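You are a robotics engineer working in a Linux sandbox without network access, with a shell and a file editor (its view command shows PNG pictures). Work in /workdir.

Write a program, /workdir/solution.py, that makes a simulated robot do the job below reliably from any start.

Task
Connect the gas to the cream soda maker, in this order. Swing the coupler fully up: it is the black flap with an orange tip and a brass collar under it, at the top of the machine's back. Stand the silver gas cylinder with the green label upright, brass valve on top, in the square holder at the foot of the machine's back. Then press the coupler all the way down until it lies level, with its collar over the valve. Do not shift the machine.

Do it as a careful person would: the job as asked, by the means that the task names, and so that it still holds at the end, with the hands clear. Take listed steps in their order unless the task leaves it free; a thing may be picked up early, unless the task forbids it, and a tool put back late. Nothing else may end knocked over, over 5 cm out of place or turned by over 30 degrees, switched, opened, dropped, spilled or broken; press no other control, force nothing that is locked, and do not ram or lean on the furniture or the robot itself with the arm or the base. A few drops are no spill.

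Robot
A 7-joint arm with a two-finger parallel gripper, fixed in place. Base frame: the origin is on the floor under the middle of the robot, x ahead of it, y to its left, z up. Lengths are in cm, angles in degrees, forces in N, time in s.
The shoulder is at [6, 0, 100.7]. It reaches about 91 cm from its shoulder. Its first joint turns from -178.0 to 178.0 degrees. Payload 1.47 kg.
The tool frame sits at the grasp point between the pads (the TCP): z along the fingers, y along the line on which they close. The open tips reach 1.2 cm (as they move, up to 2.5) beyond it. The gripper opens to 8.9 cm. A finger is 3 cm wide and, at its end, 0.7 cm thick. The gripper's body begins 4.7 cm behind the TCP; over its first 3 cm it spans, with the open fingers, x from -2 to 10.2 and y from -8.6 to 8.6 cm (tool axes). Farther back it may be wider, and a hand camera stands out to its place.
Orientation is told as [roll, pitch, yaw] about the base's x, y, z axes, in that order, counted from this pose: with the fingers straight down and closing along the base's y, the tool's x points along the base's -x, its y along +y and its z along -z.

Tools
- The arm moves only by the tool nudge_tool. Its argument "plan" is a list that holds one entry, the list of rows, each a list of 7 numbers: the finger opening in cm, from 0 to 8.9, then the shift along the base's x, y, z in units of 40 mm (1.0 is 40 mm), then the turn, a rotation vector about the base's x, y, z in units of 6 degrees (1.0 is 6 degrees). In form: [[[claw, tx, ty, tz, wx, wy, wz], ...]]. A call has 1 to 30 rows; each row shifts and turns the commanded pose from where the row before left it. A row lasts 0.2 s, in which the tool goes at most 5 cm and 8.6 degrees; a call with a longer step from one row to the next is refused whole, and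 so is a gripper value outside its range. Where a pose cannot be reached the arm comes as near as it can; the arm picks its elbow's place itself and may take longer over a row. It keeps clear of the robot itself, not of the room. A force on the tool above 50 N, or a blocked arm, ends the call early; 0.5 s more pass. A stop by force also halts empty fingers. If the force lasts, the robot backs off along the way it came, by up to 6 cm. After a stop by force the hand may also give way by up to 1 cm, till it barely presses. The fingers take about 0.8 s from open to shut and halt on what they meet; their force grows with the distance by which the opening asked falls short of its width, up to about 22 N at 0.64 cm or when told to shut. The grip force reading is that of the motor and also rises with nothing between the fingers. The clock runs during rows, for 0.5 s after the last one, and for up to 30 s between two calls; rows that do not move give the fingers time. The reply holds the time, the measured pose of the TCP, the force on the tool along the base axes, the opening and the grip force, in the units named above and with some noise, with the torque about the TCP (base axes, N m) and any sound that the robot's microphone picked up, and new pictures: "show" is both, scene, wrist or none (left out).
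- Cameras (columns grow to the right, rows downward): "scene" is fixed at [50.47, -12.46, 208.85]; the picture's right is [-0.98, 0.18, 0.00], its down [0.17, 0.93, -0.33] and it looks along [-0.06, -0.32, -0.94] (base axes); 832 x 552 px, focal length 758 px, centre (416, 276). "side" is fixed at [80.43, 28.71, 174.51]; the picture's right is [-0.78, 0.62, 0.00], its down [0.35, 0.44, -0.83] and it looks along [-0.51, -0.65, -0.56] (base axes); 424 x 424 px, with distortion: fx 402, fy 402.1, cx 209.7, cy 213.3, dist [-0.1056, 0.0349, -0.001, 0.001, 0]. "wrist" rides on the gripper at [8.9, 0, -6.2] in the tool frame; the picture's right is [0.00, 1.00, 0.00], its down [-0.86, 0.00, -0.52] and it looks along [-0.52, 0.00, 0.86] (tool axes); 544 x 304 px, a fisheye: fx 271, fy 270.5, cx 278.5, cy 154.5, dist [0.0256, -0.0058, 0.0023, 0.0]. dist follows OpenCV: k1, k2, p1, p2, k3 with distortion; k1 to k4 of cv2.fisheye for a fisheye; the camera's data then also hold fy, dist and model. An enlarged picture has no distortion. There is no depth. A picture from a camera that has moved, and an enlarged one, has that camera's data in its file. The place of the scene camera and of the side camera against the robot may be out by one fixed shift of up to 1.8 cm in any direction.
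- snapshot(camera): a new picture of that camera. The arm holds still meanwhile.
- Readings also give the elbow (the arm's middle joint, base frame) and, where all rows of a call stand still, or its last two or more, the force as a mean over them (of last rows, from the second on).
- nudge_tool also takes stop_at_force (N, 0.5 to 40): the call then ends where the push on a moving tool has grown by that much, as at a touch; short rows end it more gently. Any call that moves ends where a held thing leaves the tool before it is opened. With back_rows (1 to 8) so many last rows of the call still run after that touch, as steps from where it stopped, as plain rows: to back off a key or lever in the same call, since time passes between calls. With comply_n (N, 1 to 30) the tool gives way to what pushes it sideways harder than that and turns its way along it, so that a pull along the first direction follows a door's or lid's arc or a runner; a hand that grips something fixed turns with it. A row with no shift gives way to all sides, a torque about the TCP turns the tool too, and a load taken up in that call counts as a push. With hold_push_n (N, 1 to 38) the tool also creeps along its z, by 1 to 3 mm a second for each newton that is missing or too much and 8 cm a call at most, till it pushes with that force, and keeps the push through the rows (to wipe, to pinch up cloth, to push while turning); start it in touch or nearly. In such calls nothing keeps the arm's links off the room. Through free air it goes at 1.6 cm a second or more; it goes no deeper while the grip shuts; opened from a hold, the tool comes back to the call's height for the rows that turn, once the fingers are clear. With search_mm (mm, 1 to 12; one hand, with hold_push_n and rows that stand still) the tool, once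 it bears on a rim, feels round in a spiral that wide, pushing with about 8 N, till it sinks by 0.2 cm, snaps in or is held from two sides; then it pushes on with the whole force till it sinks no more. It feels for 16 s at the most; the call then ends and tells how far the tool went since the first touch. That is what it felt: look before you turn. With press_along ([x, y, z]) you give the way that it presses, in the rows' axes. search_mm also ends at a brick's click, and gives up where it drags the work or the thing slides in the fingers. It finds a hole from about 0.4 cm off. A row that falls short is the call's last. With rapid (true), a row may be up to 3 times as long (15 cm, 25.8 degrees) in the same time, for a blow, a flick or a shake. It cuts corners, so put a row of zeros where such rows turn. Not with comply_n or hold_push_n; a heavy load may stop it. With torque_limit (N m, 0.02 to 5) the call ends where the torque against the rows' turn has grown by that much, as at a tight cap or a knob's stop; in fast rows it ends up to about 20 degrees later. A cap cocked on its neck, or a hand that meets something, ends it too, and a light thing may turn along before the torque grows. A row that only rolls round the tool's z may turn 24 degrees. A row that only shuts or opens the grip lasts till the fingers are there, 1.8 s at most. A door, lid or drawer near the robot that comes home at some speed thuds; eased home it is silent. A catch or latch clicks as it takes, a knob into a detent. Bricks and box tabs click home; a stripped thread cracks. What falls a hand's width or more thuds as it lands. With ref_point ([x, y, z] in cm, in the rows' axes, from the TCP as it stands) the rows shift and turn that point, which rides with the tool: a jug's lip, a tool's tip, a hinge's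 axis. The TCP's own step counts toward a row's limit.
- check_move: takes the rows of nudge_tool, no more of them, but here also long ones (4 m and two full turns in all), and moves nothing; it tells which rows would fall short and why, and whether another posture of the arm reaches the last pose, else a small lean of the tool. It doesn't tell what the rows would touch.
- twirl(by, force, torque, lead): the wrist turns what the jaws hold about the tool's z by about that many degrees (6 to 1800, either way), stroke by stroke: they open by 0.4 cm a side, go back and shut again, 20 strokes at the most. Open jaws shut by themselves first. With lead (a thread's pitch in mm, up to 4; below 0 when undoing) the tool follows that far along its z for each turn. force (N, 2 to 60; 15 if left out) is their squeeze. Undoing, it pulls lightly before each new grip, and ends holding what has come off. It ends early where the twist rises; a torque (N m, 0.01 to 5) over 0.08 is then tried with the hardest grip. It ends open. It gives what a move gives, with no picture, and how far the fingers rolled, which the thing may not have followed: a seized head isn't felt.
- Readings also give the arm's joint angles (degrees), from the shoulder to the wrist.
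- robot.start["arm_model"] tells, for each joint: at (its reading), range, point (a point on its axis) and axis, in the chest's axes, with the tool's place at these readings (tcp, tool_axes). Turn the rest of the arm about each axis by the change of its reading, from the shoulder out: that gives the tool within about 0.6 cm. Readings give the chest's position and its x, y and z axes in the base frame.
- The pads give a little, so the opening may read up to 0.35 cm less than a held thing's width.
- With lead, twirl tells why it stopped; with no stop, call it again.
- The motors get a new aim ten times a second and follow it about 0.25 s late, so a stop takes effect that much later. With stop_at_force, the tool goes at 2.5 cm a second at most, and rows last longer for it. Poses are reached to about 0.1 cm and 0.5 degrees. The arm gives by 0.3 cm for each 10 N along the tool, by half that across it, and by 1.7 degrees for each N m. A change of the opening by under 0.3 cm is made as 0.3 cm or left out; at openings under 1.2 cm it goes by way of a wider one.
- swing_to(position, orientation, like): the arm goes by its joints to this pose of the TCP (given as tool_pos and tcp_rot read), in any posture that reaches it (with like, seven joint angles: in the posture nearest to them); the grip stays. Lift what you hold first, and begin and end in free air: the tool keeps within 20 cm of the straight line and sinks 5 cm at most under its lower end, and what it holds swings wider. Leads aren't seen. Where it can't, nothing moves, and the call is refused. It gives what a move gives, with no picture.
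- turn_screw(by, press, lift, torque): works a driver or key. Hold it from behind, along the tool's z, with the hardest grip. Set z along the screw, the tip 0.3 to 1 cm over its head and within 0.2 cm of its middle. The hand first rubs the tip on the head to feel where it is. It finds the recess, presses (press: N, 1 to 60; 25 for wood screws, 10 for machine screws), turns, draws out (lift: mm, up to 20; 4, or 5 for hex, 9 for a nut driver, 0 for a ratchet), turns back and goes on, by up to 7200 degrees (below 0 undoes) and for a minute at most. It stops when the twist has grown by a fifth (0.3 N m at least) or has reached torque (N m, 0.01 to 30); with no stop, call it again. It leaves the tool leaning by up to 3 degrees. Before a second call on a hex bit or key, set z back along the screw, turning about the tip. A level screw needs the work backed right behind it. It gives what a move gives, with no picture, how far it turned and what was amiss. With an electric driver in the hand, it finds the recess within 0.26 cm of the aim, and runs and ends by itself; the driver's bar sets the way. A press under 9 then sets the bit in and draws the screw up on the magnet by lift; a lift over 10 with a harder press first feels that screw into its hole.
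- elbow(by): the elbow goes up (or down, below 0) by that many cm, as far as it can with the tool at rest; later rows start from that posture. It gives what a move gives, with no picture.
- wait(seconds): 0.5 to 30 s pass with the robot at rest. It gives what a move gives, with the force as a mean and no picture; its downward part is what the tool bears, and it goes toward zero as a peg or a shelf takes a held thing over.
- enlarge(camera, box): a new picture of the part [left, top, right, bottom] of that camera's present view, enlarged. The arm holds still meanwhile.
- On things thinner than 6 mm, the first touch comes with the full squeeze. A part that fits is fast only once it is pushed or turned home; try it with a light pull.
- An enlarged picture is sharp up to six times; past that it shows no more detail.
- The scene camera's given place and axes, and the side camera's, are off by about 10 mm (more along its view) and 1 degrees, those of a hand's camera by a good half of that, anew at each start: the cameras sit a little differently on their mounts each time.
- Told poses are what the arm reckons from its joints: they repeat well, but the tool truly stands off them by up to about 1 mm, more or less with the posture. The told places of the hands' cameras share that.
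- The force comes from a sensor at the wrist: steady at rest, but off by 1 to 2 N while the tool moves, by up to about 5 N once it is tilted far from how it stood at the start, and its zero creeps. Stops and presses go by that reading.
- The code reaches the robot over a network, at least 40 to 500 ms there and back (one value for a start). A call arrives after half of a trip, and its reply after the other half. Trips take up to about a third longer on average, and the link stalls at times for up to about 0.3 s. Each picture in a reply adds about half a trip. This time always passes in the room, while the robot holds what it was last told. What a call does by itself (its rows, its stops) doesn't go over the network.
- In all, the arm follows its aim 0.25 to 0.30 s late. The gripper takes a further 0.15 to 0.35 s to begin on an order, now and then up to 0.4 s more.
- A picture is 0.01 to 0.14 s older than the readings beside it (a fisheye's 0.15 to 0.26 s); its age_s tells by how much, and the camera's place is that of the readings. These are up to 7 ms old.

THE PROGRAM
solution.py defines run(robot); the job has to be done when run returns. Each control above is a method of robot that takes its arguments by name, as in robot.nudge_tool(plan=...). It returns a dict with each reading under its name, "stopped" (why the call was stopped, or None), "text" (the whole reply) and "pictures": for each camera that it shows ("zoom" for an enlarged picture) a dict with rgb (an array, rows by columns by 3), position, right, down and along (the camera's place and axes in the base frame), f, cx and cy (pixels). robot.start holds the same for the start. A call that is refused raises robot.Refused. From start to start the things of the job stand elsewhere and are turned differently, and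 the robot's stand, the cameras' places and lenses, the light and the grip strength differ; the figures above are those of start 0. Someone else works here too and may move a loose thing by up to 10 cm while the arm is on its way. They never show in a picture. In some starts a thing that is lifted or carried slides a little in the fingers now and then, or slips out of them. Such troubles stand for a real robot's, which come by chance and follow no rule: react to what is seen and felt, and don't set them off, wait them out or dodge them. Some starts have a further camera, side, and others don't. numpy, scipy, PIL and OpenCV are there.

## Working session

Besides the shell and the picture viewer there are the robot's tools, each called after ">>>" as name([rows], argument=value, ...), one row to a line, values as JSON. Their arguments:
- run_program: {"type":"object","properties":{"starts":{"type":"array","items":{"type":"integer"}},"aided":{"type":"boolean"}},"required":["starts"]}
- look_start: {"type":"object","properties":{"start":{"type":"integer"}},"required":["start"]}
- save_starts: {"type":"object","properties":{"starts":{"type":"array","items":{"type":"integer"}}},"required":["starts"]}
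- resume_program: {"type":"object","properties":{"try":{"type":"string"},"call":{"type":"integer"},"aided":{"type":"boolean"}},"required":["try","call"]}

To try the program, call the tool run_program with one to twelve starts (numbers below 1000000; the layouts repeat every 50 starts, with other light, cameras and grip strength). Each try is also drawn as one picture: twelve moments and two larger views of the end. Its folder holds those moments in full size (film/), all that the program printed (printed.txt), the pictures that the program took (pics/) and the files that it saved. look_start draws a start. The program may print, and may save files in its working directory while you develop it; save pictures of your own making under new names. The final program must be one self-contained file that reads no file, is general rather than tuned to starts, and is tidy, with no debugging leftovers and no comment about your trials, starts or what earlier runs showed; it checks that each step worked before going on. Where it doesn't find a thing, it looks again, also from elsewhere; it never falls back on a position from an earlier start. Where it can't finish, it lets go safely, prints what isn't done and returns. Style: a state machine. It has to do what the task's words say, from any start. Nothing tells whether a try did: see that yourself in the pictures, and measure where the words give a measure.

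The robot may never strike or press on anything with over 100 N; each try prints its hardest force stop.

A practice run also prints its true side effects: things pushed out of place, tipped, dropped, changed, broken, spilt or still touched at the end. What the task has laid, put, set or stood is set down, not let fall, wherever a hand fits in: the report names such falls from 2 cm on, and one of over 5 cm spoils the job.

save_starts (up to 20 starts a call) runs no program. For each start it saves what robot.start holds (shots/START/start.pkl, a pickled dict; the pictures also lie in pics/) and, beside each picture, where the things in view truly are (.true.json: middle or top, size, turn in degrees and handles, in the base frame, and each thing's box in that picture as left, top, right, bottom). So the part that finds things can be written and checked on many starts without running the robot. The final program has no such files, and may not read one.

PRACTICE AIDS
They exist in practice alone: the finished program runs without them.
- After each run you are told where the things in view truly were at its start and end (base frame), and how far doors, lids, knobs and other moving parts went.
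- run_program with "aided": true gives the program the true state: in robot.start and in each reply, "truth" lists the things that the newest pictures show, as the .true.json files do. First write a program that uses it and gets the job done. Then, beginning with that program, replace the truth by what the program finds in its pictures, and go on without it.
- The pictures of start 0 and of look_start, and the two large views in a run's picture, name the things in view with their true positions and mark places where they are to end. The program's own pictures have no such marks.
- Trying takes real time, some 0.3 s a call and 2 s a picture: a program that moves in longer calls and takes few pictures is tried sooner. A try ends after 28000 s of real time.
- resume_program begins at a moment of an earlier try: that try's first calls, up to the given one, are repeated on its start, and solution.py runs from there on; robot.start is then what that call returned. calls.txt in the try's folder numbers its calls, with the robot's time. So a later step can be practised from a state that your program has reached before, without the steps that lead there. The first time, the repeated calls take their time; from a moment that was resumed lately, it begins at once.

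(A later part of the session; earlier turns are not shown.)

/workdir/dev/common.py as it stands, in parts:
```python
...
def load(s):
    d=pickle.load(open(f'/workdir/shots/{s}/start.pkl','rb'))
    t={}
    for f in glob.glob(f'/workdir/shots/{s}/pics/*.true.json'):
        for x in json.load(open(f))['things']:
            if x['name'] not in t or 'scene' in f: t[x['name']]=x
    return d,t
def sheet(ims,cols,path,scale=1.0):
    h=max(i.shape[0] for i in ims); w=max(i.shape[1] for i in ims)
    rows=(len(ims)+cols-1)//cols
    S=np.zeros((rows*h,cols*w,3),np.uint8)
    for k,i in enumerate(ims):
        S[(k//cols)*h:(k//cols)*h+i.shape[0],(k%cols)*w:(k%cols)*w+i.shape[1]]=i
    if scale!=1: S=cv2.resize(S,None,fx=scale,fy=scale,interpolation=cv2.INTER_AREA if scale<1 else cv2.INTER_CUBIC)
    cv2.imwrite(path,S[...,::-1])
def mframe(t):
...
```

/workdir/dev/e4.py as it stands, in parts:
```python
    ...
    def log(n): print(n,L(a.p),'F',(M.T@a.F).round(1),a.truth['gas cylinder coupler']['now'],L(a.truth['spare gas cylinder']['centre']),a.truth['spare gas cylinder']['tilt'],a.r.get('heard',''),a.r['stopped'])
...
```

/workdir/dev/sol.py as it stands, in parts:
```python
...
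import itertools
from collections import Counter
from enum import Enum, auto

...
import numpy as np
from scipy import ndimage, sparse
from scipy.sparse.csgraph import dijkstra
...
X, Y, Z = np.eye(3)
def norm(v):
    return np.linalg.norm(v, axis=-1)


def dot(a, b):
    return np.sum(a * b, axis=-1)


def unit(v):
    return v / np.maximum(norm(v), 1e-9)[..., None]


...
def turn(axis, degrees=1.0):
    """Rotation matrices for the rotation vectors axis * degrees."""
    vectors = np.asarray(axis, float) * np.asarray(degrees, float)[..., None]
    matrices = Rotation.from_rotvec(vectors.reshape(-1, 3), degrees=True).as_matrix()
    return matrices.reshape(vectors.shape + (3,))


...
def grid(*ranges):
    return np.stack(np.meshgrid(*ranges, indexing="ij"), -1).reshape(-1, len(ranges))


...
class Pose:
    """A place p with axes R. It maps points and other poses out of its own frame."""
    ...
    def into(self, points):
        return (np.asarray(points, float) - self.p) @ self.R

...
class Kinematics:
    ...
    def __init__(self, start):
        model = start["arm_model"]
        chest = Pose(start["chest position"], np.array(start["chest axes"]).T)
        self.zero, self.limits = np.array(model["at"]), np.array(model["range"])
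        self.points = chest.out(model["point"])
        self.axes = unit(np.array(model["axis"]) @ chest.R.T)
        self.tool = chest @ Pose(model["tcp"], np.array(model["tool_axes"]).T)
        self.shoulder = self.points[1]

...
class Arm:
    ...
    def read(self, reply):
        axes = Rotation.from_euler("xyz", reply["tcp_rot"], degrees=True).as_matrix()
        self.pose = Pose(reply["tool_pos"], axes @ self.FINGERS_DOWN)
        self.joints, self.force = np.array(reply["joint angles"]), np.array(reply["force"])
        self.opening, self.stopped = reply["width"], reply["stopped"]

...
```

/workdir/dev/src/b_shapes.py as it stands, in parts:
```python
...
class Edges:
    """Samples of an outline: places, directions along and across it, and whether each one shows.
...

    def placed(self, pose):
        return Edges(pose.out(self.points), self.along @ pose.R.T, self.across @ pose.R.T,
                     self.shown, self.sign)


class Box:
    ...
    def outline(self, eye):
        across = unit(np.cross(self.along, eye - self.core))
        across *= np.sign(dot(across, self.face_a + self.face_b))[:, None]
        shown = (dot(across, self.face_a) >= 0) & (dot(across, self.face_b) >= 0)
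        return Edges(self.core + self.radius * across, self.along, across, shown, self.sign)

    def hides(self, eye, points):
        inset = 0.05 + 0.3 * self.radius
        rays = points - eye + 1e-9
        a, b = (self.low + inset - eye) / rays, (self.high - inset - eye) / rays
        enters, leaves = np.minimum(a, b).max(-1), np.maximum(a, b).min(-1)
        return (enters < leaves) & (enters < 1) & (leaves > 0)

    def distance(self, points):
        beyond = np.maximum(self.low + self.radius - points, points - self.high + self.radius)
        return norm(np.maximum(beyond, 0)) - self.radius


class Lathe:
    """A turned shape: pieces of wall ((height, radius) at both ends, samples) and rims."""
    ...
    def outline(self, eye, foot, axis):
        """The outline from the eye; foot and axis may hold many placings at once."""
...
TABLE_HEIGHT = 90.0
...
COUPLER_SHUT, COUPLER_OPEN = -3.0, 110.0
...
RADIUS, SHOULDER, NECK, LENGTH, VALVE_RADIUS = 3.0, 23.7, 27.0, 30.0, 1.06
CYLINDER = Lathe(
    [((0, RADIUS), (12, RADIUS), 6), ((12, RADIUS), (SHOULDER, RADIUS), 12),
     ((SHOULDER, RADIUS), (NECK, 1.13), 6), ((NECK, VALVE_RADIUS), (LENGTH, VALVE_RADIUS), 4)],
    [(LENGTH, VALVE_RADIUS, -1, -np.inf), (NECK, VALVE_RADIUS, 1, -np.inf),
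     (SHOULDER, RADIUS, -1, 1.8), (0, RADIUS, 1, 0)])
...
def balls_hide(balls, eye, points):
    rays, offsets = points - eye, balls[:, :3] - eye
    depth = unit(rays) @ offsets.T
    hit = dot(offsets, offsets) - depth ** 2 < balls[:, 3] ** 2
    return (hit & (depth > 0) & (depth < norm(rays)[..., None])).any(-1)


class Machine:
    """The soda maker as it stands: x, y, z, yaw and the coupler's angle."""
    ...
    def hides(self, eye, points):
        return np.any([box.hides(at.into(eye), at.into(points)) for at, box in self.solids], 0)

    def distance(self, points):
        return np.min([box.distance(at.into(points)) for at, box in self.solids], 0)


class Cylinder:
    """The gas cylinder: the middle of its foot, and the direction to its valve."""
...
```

View /workdir/dev/a.png

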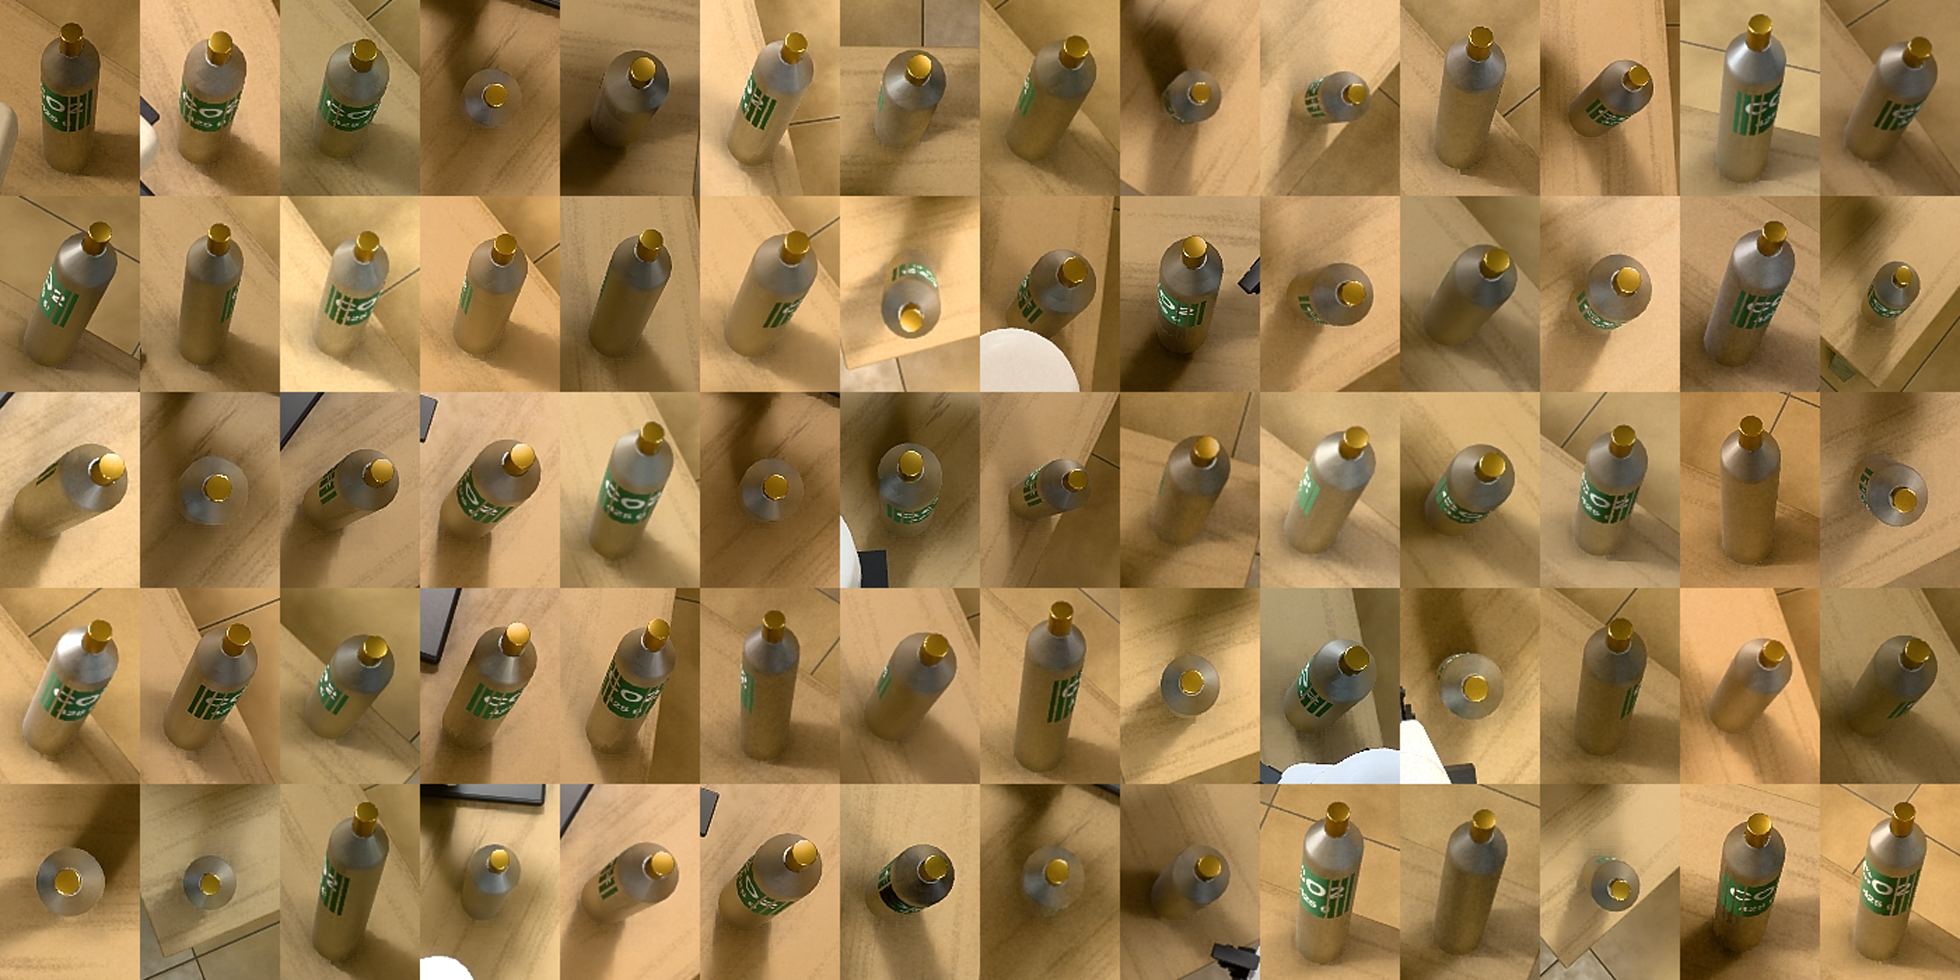

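```bash
cd /workdir/dev; cat > src/d_vision.py <<'E'
# ------------------------------------------------------------------------------------------------
# Pictures, and fitting outlines to them
# ------------------------------------------------------------------------------------------------

class Picture:
    """A pinhole picture, the axes of what carries its camera, and the robot's parts that block it."""

    def __init__(self, camera, data, carrier, blockers):
        self.camera, self.carrier, self.blockers = camera, carrier, blockers
        axes = np.column_stack([data["right"], data["down"], data["along"]])
        self.told = Pose(data["position"], Rotation.from_matrix(axes).as_matrix())
        self.focal, self.centre = data["f"], np.array([data["cx"], data["cy"]])
        rgb = data["rgb"].astype(np.float32) + 10
        self.size = np.array(rgb.shape[1::-1])
        self.levels = cv2.GaussianBlur(np.sqrt(rgb), (0, 0), 0.7)
        red, green, blue = cv2.split(2 * np.log(self.levels))
        tints = np.dstack([red - green, green - blue, green])
        self.tints = tints - np.median(tints, (0, 1))

    def grain(self, blur):
        """How strongly, and which way, edges run near each pixel (as a doubled angle)."""
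        gx, gy = (cv2.Sobel(self.levels, -1, *order, scale=1 / 8) for order in ((1, 0), (0, 1)))
        field = np.dstack([dot(gx, gx) - dot(gy, gy), 2 * dot(gx, gy)])
        field /= (norm(field) + 0.08)[..., None]
        return cv2.GaussianBlur(field, (0, 0), blur) * blur


class View:
    """A picture seen from its camera's true place: the told one, corrected by the mount's error."""

    FAINTEST_EDGE = 0.25

    def __init__(self, picture, mount):
        self.picture = picture
        self.eye = picture.told.p + picture.carrier @ mount[:3]
        self.pose = Pose(self.eye, turn(picture.carrier @ mount[3:]) @ picture.told.R)

    def project(self, points):
        local = self.pose.into(points)
        return local[..., :2] / np.maximum(local[..., 2:], 0.1) * self.picture.focal + self.picture.centre

    def cast(self, mask, height, spacing):
        """Points at a height, about `spacing` apart, that are seen in the masked pixels."""
        pixels = np.argwhere(mask)[:, ::-1] - self.picture.centre
        rays = np.insert(pixels / self.picture.focal, 2, 1, axis=1) @ self.pose.R.T
        depth = (height - self.eye[2]) / np.minimum(rays[:, 2], -1e-6)
        points = (self.eye + rays * depth[:, None])[(depth > 0) & (depth < 200)]
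        cells = np.unique(np.round(points / spacing), axis=0) * spacing
        return cells * [1, 1, 0] + height * Z

    def sees(self, points, screens):
        pixels = self.project(points)
        inside = ((pixels > 4) & (pixels < self.picture.size - 5)).all(-1)
        hidden = [balls_hide(self.picture.blockers, self.eye, points)]
        hidden += [screen.hides(self.eye, points) for screen in screens]
        return inside & ~np.any(hidden, 0)

    def sample(self, image, points):
        pixels = np.clip(np.round(self.project(points)), 0, self.picture.size - 1).astype(int)
        return image[pixels[..., 1], pixels[..., 0]]

    def scale(self, points):
        """Pixels to the cm among these points."""
        return self.picture.focal / max(np.median(self.pose.into(points)[..., 2]), 2.0)

    def normals(self, edges):
        pixels = self.project(edges.points)
        normals = unit(self.project(edges.points + 0.02 * edges.along) - pixels)[..., ::-1] * [1, -1]
        outward = dot(self.project(edges.points + 0.02 * edges.across) - pixels, normals)
        return normals * np.where(outward < 0, -1, 1)[..., None]

    def agreement(self, edges, shown, blur, shifts=np.zeros(3)):
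        """How well the outline lies along edges of the picture, give or take `blur` cm."""
        field = self.picture.grain(np.clip(blur * self.scale(edges.points), 1.0, 12.0))
        nx, ny = np.moveaxis(self.normals(edges), -1, 0)
        found = self.sample(field, edges.points + shifts[..., None, :])
        along = found[..., 0] * (nx * nx - ny * ny) + found[..., 1] * 2 * nx * ny
        return np.sum(np.minimum(along, 1.0) * shown, -1) / (np.sum(shown, -1) + 8)

    def match(self, edges, screens, reach, span=0.0):
        """Finds an edge within `reach` cm across each sample of the outline that shows.

        With a span, the whole outline is first slid that far to where it agrees best.
        """
        index = np.flatnonzero(edges.shown & self.sees(edges.points, screens))
        if len(index) == 0:
            return Match(index, np.zeros((0, 2)), np.zeros((0, 2)), 1.0, 0)
        edges = edges.picked(index)
        if span:
            shifts = grid(*[np.linspace(-span, span, 13)] * 3)
            scores = self.agreement(edges, edges.shown, span / 12, shifts)
            edges = edges.placed(Pose(shifts[scores.argmax()]))
        reach = np.clip(reach * self.scale(edges.points), 2.5, 40.0)
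        pixels, normals = self.project(edges.points), self.normals(edges)
        offsets = np.arange(-reach, reach + 0.1, 0.25)
        across = pixels[:, None] + offsets[:, None] * normals[:, None]
        along = normals[:, None, ::-1] * [1, -1]
        profile = np.mean([cv2.remap(self.picture.levels, (across + step * along).astype(np.float32), None,
                                     cv2.INTER_CUBIC, borderMode=cv2.BORDER_REPLICATE)
                           for step in (-3, -1.5, 0, 1.5, 3)], 0)
        slope, offsets = profile[:, 4:] - profile[:, :-4], offsets[2:-2]
        strength = norm(slope) * (slope.sum(-1) * edges.sign[:, None] >= 0)
        best = (strength * np.exp(-0.5 * (offsets / reach) ** 2)).argmax(1)
        found = strength[np.arange(len(best)), best] > self.FAINTEST_EDGE
        found &= (best > 0) & (best < len(offsets) - 1)
        pixels = pixels + offsets[best, None] * normals
        return Match(index[found], pixels[found], normals[found], reach, len(index))


Match = namedtuple("Match", "index pixels normals reach shown")
Fit = namedtuple("Fit", "state error shares")


def fit(scene, guess, spread, reaches, span=0.0):
    """Adjusts a state until the outlines that go with it lie on edges of the pictures.

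    scene(state) lists (view, outline, things that may hide it), and `spread` is how far the guess
    may be off. Gives the state, its error, and the share of each outline that met an edge.
    """
    state = guess = np.array(guess, float)
    prior = np.diag(np.asarray(spread, float) ** -2)
    for round_, reach in enumerate(reaches):
        matches = [view.match(edges, screens, reach, span * (round_ == 0))
                   for view, edges, screens in scene(state)]

        def misfits(trial):
            return np.concatenate([dot(view.project(edges.points[m.index]) - m.pixels, m.normals)
                                   for (view, edges, _), m in zip(scene(trial), matches)])

        width = np.concatenate([np.full(len(m.index), m.reach) for m in matches])
        misfit, left = misfits(state), 0 * width
        slopes = np.column_stack([(misfits(state + step) - misfit) / 1e-3
                                  for step in 1e-3 * np.eye(len(state))])
        for _ in range(10):
            weighted = slopes.T / (1 + (4 * left / width) ** 2) / (width / 2) ** 2
            stiffness = weighted @ slopes + prior
            change = -np.linalg.solve(stiffness, weighted @ misfit + prior @ (state - guess))
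            left = misfit + slopes @ change
        state = state + change
    met = np.split(np.abs(left) < 0.4 * width, np.cumsum([len(m.index) for m in matches])[:-1])
    shares = np.array([np.sum(hits) / (m.shown + 5) for hits, m in zip(met, matches)])
    return Fit(state, np.sqrt(np.diag(np.linalg.inv(stiffness))), shares)


def spot_machine(view):
    """Where a view from above best shows an orange tip on a dark flap on a pale head."""
    tints = view.picture.tints
    tip_top = np.array([0, 3.5, 35.8])
    tips = view.cast(tints[..., 0] > 0.15, TABLE_HEIGHT + tip_top[2], 0.6)
    if len(tips) == 0:
        return None
    patches = (grid((-1.5, 0, 1.5), (2.7, 3.5, 4.3), [35.8]),
               grid((-1.5, 1.5), np.linspace(-6.5, 1.6, 6), [36.1]),
               grid((-4, -2.8, 2.8, 4), (-15.5, -11, -6), [34.9]))
    yaws, scores = np.arange(-180, 180, 3), []
    for yaw in yaws:
        tip, flap, head = (view.sample(tints, tips[:, None] + (patch - tip_top) @ turn(Z, yaw).T).mean(1)
                           for patch in patches)
        marks = (tip[:, 0] - head[:, 0], head[:, 2] - flap[:, 2], 0.1 - head[:, 1], 0.1 - flap[:, 1])
        scores.append(np.prod(np.maximum(marks, 0), 0))
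    best_yaw, best_tip = np.unravel_index(np.argmax(scores), np.shape(scores))
    yaw = yaws[best_yaw]
    return Machine([*tips[best_tip] - turn(Z, yaw) @ tip_top, yaw, COUPLER_SHUT])


def brass_on_grey(view, feet, axes, screens):
    """For each placing of the cylinder, how clearly a yellow valve on a grey cone shows (0 to 1)."""
    feet, axes = feet[:, None], axes[:, None]
    toward = unit(view.eye - feet - VALVE_MIDDLE * axes)
    side = unit(np.cross(axes, toward))
    near = np.cross(side, axes)
    spots = grid((-0.55, 0.55), (-0.55, 0.55))
    valve = feet + VALVE_MIDDLE * axes + spots[:, :1] * side + spots[:, 1:] * np.cross(side, toward)
    arc = np.linspace(-1.2, 1.2, 5)[:, None]
    cone = feet + 25.0 * axes + 2.25 * (near * np.cos(arc) + side * np.sin(arc))
    (valve_red, valve_yellow, _), (cone_red, cone_yellow, _) = (
        view.sample(view.picture.tints, points).mean(1).T for points in (valve, cone))
    marks = ((valve_yellow - cone_yellow) / 0.7, (valve_yellow + 0.1) / 0.4, (0.25 - cone_yellow) / 0.35,
             (0.45 - np.abs(valve_red)) / 0.25, (0.5 - np.abs(cone_red)) / 0.25)
    return np.prod(np.clip(marks, 0, 1), 0) * view.sees(valve.mean(1), screens)


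def spot_cylinder(views, machine, lying):
    """The likeliest placings of the cylinder, standing or lying on the table."""
    spacing, headings = (0.8, np.arange(0, 360, 6)) if lying else (0.4, None)
    directions = turn(Z, headings) @ X if lying else Z[None]
    height = TABLE_HEIGHT + (RADIUS if lying else VALVE_MIDDLE)
    valves = np.vstack([view.cast(view.picture.tints[..., 1] > 0.3, height, spacing) for view in views])
    valves = valves[(norm(valves - machine.frame.p) < 85) & (machine.distance(valves) > 0.5)]
    if len(valves) == 0:
        return []
    axes = np.tile(directions, (len(valves), 1))
    feet = np.repeat(valves, len(directions), 0) - VALVE_MIDDLE * axes
    colour = sum(brass_on_grey(view, feet, axes, [machine]) for view in views)
    best = np.argsort(-colour)[:3000]
    feet, axes, scores = feet[best], axes[best], colour[best]
    for view in views:
        edges = CYLINDER.outline(view.eye, feet, axes)
        scores += 2 * view.agreement(edges, edges.shown & view.sees(edges.points, []), 0.25)
    found = []
    while len(found) < 3 and scores.max() > 0.3:
        found.append(Cylinder(feet[scores.argmax()], axes[scores.argmax()]))
        scores[norm(feet - found[-1].foot) < 3] = 0
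    return found


E
python - <<'E'
import re
p='/workdir/dev/src/a_geometry.py'; s=open(p).read()
s=s.replace("from collections import Counter\n","from collections import Counter, namedtuple\n").replace("from scipy import ndimage, sparse","from scipy import sparse")
open(p,'w').write(s)
p='/workdir/dev/src/b_shapes.py'; s=open(p).read()
s=s.replace('''    def placed(self, pose):
        return Edges(pose.out''','''    def picked(self, index):
        return Edges(*(field[index] for field in
                       (self.points, self.along, self.across, self.shown, self.sign)))

    def placed(self, pose):
        return Edges(pose.out''')
s=s.replace("CYLINDER = Lathe(","VALVE_MIDDLE = 29.0\nCYLINDER = Lathe(")
open(p,'w').write(s)
E
cat > build.sh <<'E'
cd /workdir/dev; cat src/*.py > sol.py
E
sh build.sh
cat > t1.py <<'E'
from common import load,mframe,sheet,os
from sol import *
import time,sys
np.set_printoptions(precision=2,suppress=True,linewidth=160)
def draw(view,items):
    im=np.clip(view.picture.levels**2-10,0,255).astype('u1').copy()
    for e,scr in items:
        ok=e.shown&view.sees(e.points,scr)
        for a in view.project(e.points[ok]): cv2.circle(im,tuple(int(x) for x in a*8),7,(0,255,255),-1,cv2.LINE_AA,3)
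    return im
if __name__=='__main__':
  ims=[]
  for s in sorted(int(x) for x in os.listdir('../shots')):
    d,t=load(s); o,M,yaw=mframe(t); t0=time.time()
    v=View(Picture('scene',d['pictures']['scene'],np.eye(3),np.zeros((0,4))),np.zeros(6))
    m0=spot_machine(v); t1=time.time()
    def scene(x):
        m=Machine([*x[:4],-3]); vv=View(v.picture,np.r_[0,0,0,x[4:]]); return [(vv,m.outline(vv.eye),[m])]
    f=fit(scene,[*m0.state[:4],0,0,0],[3,3,1.5,8,1,1,1],(1.5,1.2,1,.8,.6,.4,.3,.3)); m=Machine([*f.state[:4],-3]); t2=time.time()
    v=View(v.picture,np.r_[0,0,0,f.state[4:]])
    cs=spot_cylinder([v],m,False); t3=time.time(); c=np.array(t['spare gas cylinder']['centre'])
    print(s,m0.state[:4]-[*o,yaw],f.state[:4]-[*o,yaw],f.shares,[(x.foot-c)[:2] for x in cs],'%.1f %.1f %.1f'%(t1-t0,t2-t1,t3-t2),flush=True)
    if s in(0,1,5,27): ims.append(draw(v,[(m.outline(v.eye),[m]),(cs[0].outline(v.eye),[m])]))
  sheet(ims,2,'a.png')
E
python t1.py
```

```text
0 [-1.22  0.6   0.    1.  ] [-1.65 -0.5  -0.13 -0.24] [0.9] [array([-1.7, -0.1]), array([49.9, 34.7]), array([43.9, 32.3])] 0.4 0.1 0.2
1 [-1.39  0.28  0.   -2.  ] [-0.35 -0.82 -2.31 -0.17] [0.91] [array([-0.8,  0.3]), array([24.8, -0.5]), array([44. , 11.9])] 0.3 0.1 0.2
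2 [1.58 3.   0.   1.  ] [ 0.7   2.34 -0.49  0.68] [0.9] [array([1. , 2.3]), array([41.4, -8.1]), array([25. , 20.7])] 0.2 0.1 0.1
3 [-0.75 -1.37  0.    1.  ] [-0.01  0.18 -1.16  0.97] [0.95] [array([0.2, 0. ]), array([43.8,  7.6]), array([15. , 15.2])] 0.2 0.1 0.1
4 [-1.63  1.05  0.    4.  ] [-1.57  0.13  1.35  1.19] [0.88] [array([-0.7, -0.4]), array([-25.1, -15.2]), array([27.7, 46.4])] 0.2 0.1 0.2
5 [  29.2    27.12    0.   -179.  ] [  30.09   27.72   -1.32 -184.3 ] [0.26] [array([-3.3,  0. ]), array([-16.1,  34. ]), array([-19.7,  35.2])] 0.4 0.1 0.2
6 [-0.52 -1.43  0.   -2.  ] [ 0.11 -0.83 -0.75 -0.53] [0.95] [array([-0.1, -0.7]), array([52.3, 22.5]), array([-38.5,  21.3])] 0.2 0.1 0.2
7 [0.88 0.4  0.   1.  ] [ 1.17  0.28 -0.73  0.37] [0.88] [array([1.5, 0.3]), array([45.9, 23.1]), array([63.5,  5.5])] 0.3 0.1 0.2
8 [-0.15  0.23  0.    1.  ] [ 0.42  2.32 -0.64 -0.13] [0.93] [array([0.4, 2.5]), array([-40.8,  22.5]), array([-32.8,  13.3])] 0.2 0.1 0.2
9 [-0.55 -1.37  0.    4.  ] [ 2.31 -0.98 -2.04  0.96] [0.92] [array([ 2.3, -1.2]), array([-19.7,  35.6]), array([55.9,  6.4])] 0.2 0.1 0.2
10 [ 1.78 -0.4   0.    1.  ] [ 0.85  0.08  0.65 -0.46] [0.89] [array([ 0.5, -0.2]), array([39.3, -0.2]), array([26.5, 24.6])] 0.3 0.1 0.2
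11 [ 0.8  -1.62  0.    1.  ] [-0.66 -1.28  1.62  0.73] [0.95] [array([ 0.4, -1.4]), array([-35.2,   8.6]), array([16. , 44.2])] 0.3 0.1 0.2
12 [ 0.25 -0.57  0.    1.  ] [-0.67 -0.4   1.57  0.03] [0.9] [array([-0.3, -1.3]), array([42.5, 34.7]), array([24.1, 54.7])] 0.1 0.1 0.1
13 [-0.43 -1.15  0.    1.  ] [-0.77 -0.26 -2.4  -0.37] [0.85] [array([-2.1, -1.2]), array([-65.7,  30. ]), array([-60.9,  27.2])] 0.4 0.1 0.2
14 [-0.52  0.97  0.   -2.  ] [-0.1   0.32 -1.1   0.08] [0.9] [array([-0.2,  1.1]), array([34.6, 70.7]), array([32.2, 64.7])] 0.3 0.1 0.2
15 [-1.63 -0.95  0.    1.  ] [-1.15  0.33 -0.61 -0.03] [0.9] [array([-1.6, -0.1]), array([-60. ,  14.3]), array([-29.6,  -0.1])] 0.4 0.1 0.2
16 [ 1.03  2.28  0.   -2.  ] [ 0.6   2.35  0.29 -0.37] [0.89] [array([0.8, 2.2]), array([-27.2,  33. ]), array([-36. ,   0.2])] 0.2 0.1 0.1
17 [ 0.83  1.28  0.   -2.  ] [ 1.18  1.33 -0.87 -0.52] [0.85] [array([0.9, 0.9]), array([-30.3,  -0.7]), array([-21.5,  32.1])] 0.3 0.1 0.2
18 [-0.75  1.53  0.    4.  ] [ 0.96  1.1  -0.88  0.15] [0.92] [array([1. , 1.4]), array([78.2,  6.2]), array([28.6, 16.6])] 0.3 0.1 0.2
19 [-2.49 -0.22  0.   -2.  ] [-2.17  1.32  1.21 -0.51] [0.86] [array([-2.6,  1.1]), array([19.8, 23.1]), array([37. , -6.5])] 0.2 0.1 0.1
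20 [-11.99 -44.38   0.   -95.  ] [-12.33 -44.16   2.1  -90.71] [0.18] [array([-1. ,  0.2]), array([-25. ,  51.8]), array([-33.8, -36.6])] 0.2 0.1 0.2
21 [-0.6   0.48  0.    1.  ] [-1.15  1.71 -1.61  0.56] [0.93] [array([-0.7,  1.8]), array([-6.7,  1.4]), array([ 6.5, 65.4])] 0.3 0.1 0.2
22 [ 1.27 -0.75  0.    4.  ] [ 2.04  0.72 -1.14  0.63] [0.92] [array([2.4, 1. ]), array([-41.6, -15.8]), array([-40. ,   4.6])] 0.3 0.1 0.2
23 [-0.15  2.23  0.    1.  ] [-0.56  1.52  1.85 -0.41] [0.93] [array([-0.5,  1.4]), array([36.7, 22.2]), array([ 7.9, 32.2])] 0.3 0.1 0.2
24 [-2.12  0.5   0.    1.  ] [-1.21  0.83 -0.78 -0.99] [0.95] [array([-1. ,  1.6]), array([ 47., -16.]), array([64.2,  6. ])] 0.2 0.1 0.2
25 [-24.6  -42.72   0.     1.  ] [-24.84 -42.26   0.19   0.52] [0.2] [array([ 0.2, -0.8]), array([-12.6,  28.4]), array([-45.8, -12. ])] 0.4 0.1 0.2
26 [ 0.91 -0.52  0.   -2.  ] [-0.01  0.23 -0.11 -0.76] [0.87] [array([0.2, 1.1]), array([ 49.8, -17.3]), array([59.8, -1.7])] 0.5 0.1 0.2
27 [-1.45  1.5   0.    1.  ] [-0.27  2.49 -0.08  1.  ] [0.91] [array([0.2, 1.8]), array([23. , 36.2]), array([66.2, 64.6])] 0.5 0.1 0.2
28 [ 2.08 -0.8   0.    1.  ] [ 1.91  0.39 -1.93 -1.63] [0.91] [array([0.7, 1.5]), array([11.1, 24.7]), array([26.3, -1.7])] 0.3 0.1 0.2
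29 [-50.89  -0.08   0.    -5.  ] [-51.25   1.74  -0.08   1.63] [0.07] [array([-0.1,  4.5]), array([43.9, 12.9]), array([-19.3,  24.1])] 0.2 0.1 0.2
50 [-1.82  0.6   0.    1.  ] [-1.66 -0.04 -1.58  0.51] [0.9] [array([-1.7, -0.1]), array([27.5, -4.9]), array([-23.3,  52.7])] 0.4 0.1 0.2
51 [-1.05  1.33  0.    4.  ] [-0.17  2.07 -1.34  0.59] [0.93] [array([-0.4,  2.3]), array([24.8,  0.7]), array([39.6,  7.5])] 0.2 0.1 0.2
52 [-2.19 -2.32  0.   -2.  ] [-1.94 -2.5  -1.66 -0.44] [0.89] [array([-2.2, -1.3]), array([21.4, 17.9]), array([36.2, -9.3])] 0.4 0.1 0.2
53 [ 1.82 -0.1   0.    4.  ] [1.2  0.52 0.23 0.21] [0.96] [array([1.4, 0.4]), array([45.4,  7.6]), array([-13.8,  27.6])] 0.2 0.1 0.2
54 [-33.99 -34.08   0.   -50.  ] [-33.84 -34.19   0.22 -44.94] [0.14] [array([-1.5,  0.4]), array([ 1.7, 31.2]), array([-39.5,  -6. ])] 0.3 0.1 0.2
55 [-34.2 -34.2   0.  -65. ] [-33.65 -32.81  -0.28 -64.83] [0.18] [array([ 1.9, -0.8]), array([-61.7,  -2. ]), array([-13.7,  35.2])] 0.3 0.1 0.2
56 [ 0.25 -2.57  0.    1.  ] [ 0.51 -1.49  0.76  0.76] [0.93] [array([ 1.1, -1.9]), array([52.7, 23.3]), array([-38.9,  26.1])] 0.2 0.1 0.2
57 [-2.12  0.4   0.    1.  ] [-1.76 -0.49 -0.9   0.12] [0.88] [array([-1.7, -0.5]), array([33.9, 14.3]), array([ 50.7, -12.5])] 0.2 0.1 0.1
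58 [-0.15  1.43  0.    1.  ] [-0.65  0.87  0.74 -0.09] [0.96] [array([-0.8,  0.9]), array([46.8, 16.5]), array([14. , 25.3])] 0.2 0.1 0.1
59 [ 0.48 -0.7   0.    1.  ] [ 1.19 -1.65 -0.9  -0.  ] [0.86] [array([ 1.1, -1.6]), array([47.9, -8.4]), array([31.1, 20.4])] 0.2 0.1 0.1
60 [-1.22 -2.2   0.    1.  ] [-1.25 -1.8  -0.25  0.38] [0.89] [array([-1.1, -1.8]), array([40.1, -2.6]), array([42.1, -0.2])] 0.2 0.1 0.2
61 [-28.31 -26.54   0.   -98.  ] [-28.42 -24.36  -1.84 -88.17] [0.2] [array([0.8, 1. ]), array([19.2, 46.6]), array([-56.8, -13.8])] 0.3 0.1 0.1
62 [-4.12 -0.63  0.   -2.  ] [-2.84 -1.44  0.28  0.88] [0.86] [array([-2.3, -1.7]), array([38.5, 27.1]), array([73.7, 39.9])] 0.2 0.1 0.1
63 [-1.18 -0.81  0.    7.  ] [-0.94 -0.21  0.36  0.39] [0.87] [array([-0.9,  0. ]), array([-38.1,  19.2]), array([-65.7,  29.6])] 0.4 0.1 0.2
64 [-1.55 -0.77  0.    1.  ] [-0.67 -0.98 -0.57  0.24] [0.93] [array([-0.6, -0.9]), array([-49. ,  10.7]), array([-35.8,  11.1])] 0.1 0.1 0.2
65 [ 1.3  -0.85  0.    1.  ] [ 0.11 -0.53  0.78  0.26] [0.93] [array([ 0. , -0.1]), array([-26.4,   1.9]), array([-55.6,  46.3])] 0.4 0.1 0.2
66 [-1.5  -0.45  0.    1.  ] [-1.42  0.02  1.42  0.58] [0.97] [array([-1.2,  1. ]), array([-66.8,  47.4]), array([-36. ,   4.2])] 0.3 0.1 0.2
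67 [-0.5   1.62  0.    4.  ] [-0.68  0.82 -0.94  0.62] [0.89] [array([-1.1,  0.9]), array([-64.7,  16.9]), array([-33.5,   2.1])] 0.2 0.1 0.2
68 [-1.09 -0.72  0.   -2.  ] [-1.08 -0.59 -0.24  0.48] [0.95] [array([-1. , -0.6]), array([ 39. , -11.4]), array([55.4, 24.2])] 0.2 0.1 0.2
69 [ 2.91  0.38  0.   -2.  ] [1.14 1.54 0.84 0.94] [0.93] [array([1.4, 0.7]), array([39. , -0.1]), array([42.2,  1.9])] 0.4 0.1 0.2
70 [-1.3   1.22  0.    4.  ] [-2.01  1.09 -0.5   0.26] [0.89] [array([-2.2,  1.4]), array([-34.6,  22.6]), array([-28.2,  19.4])] 0.2 0.1 0.2
71 [0.6  1.08 0.   1.  ] [ 0.39  1.89 -0.01  0.16] [0.96] [array([0.5, 1.8]), array([-19.5,  45. ]), array([16.5, 50.6])] 0.2 0.1 0.2
72 [-0.6  -2.72  0.    1.  ] [-0.34 -1.67 -1.76  0.58] [0.95] [array([ 0. , -1.8]), array([26. , 41.4]), array([ 5.2, 56.2])] 0.1 0.1 0.2
73 [ 0.45 -0.17  0.    1.  ] [ 0.63  0.79 -0.69 -0.36] [0.87] [array([0.3, 1. ]), array([-41.7,  22.2]), array([ 7.9, 32.6])] 0.2 0.1 0.2
74 [ 1.48 -0.7   0.    1.  ] [ 1.73 -0.93 -0.36 -0.24] [0.91] [array([ 1.8, -0.8]), array([31.8, 12.4]), array([ 47.4, -15.6])] 0.2 0.1 0.2
75 [-2.4   1.08  0.    1.  ] [-0.67  0.59 -0.53 -0.21] [0.95] [array([-1. ,  0.4]), array([12.2, 42.4]), array([-23. ,  59.6])] 0.2 0.1 0.2
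76 [-0.12 -1.2   0.    1.  ] [ 1.22 -0.18  0.2   0.47] [0.92] [array([ 1.4, -0.5]), array([ 46.6, -26.1]), array([28.2, -0.1])] 0.3 0.1 0.2
77 [-2.15  2.03  0.    1.  ] [-0.51  2.46 -1.15  0.06] [0.88] [array([-0.2,  2.2]), array([-27.4,   8.2]), array([-40.6,  16.6])] 0.2 0.1 0.2
78 [-0.92 -0.2   0.    1.  ] [-1.72 -1.18 -0.04  0.02] [0.88] [array([-1.7, -1.3]), array([43.9, 37.1]), array([39.1, 35.1])] 0.3 0.1 0.2
79 [-0.15 -0.57  0.    1.  ] [ 0.1   0.82 -1.66 -0.5 ] [0.9] [array([-0.5,  0.9]), array([-30.5,  20.5]), array([39.1,  6.5])] 0.2 0.1 0.2
100 [-1.39 -2.92  0.   -2.  ] [-0.79 -1.07 -2.8  -0.76] [0.91] [array([-1.7, -0.1]), array([26.7, -5.3]), array([-21.7,  50.7])] 0.3 0.1 0.2
101 [0.58 3.2  0.   1.  ] [-0.89  1.65  0.14 -0.24] [0.94] [array([-1.2,  1.9]), array([24.8, -0.5]), array([22. , 32.3])] 0.2 0.1 0.2
102 [-26.88  25.63   0.   -59.  ] [-28.16  25.71  -0.82 -65.43] [0.34] [array([-1. , -0.9]), array([27. , 13.5]), array([ 8.2, 46.7])] 0.3 0.1 0.2
103 [ 2.08 -0.83  0.   -2.  ] [ 0.95 -0.86  1.05 -0.21] [0.93] [array([ 1. , -0.8]), array([50.2, 22.4]), array([-43. ,  12.8])] 0.2 0.1 0.2
104 [ 0.7  -0.32  0.    1.  ] [-0.31 -1.79  1.3   0.34] [0.88] [array([ 0.1, -2. ]), array([ 2.1, 28. ]), array([28.1, 41.6])] 0.3 0.1 0.2
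105 [0.2  1.48 0.   1.  ] [-0.35  1.43 -0.08  0.39] [0.87] [array([-0.1,  1.6]), array([-21.3,  35.6]), array([-51.3,  -5.6])] 0.1 0.1 0.1
106 [0.25 2.83 0.   1.  ] [ 0.84  1.08 -1.15  1.01] [0.92] [array([1.5, 1.3]), array([19.9, 52.9]), array([48.3, 29.7])] 0.1 0.1 0.1
107 [-1.52  2.2   0.    1.  ] [-0.87  2.08  1.61  0.54] [0.93] [array([-0.9,  1.5]), array([37.9, 12.3]), array([ 49.9, -14.5])] 0.3 0.1 0.2
108 [-0.15 -1.57  0.    1.  ] [ 0.71 -1.55 -0.88  0.54] [0.9] [array([ 0.8, -1.1]), array([-46. ,  24.5]), array([-36.4,   1.3])] 0.2 0.1 0.2
109 [1.08 1.7  0.   1.  ] [-1.35  0.96 -0.53  0.4 ] [0.92] [array([-1.3,  1.2]), array([42.7, 34.8]), array([49.1, -0.4])] 0.2 0.1 0.2
```

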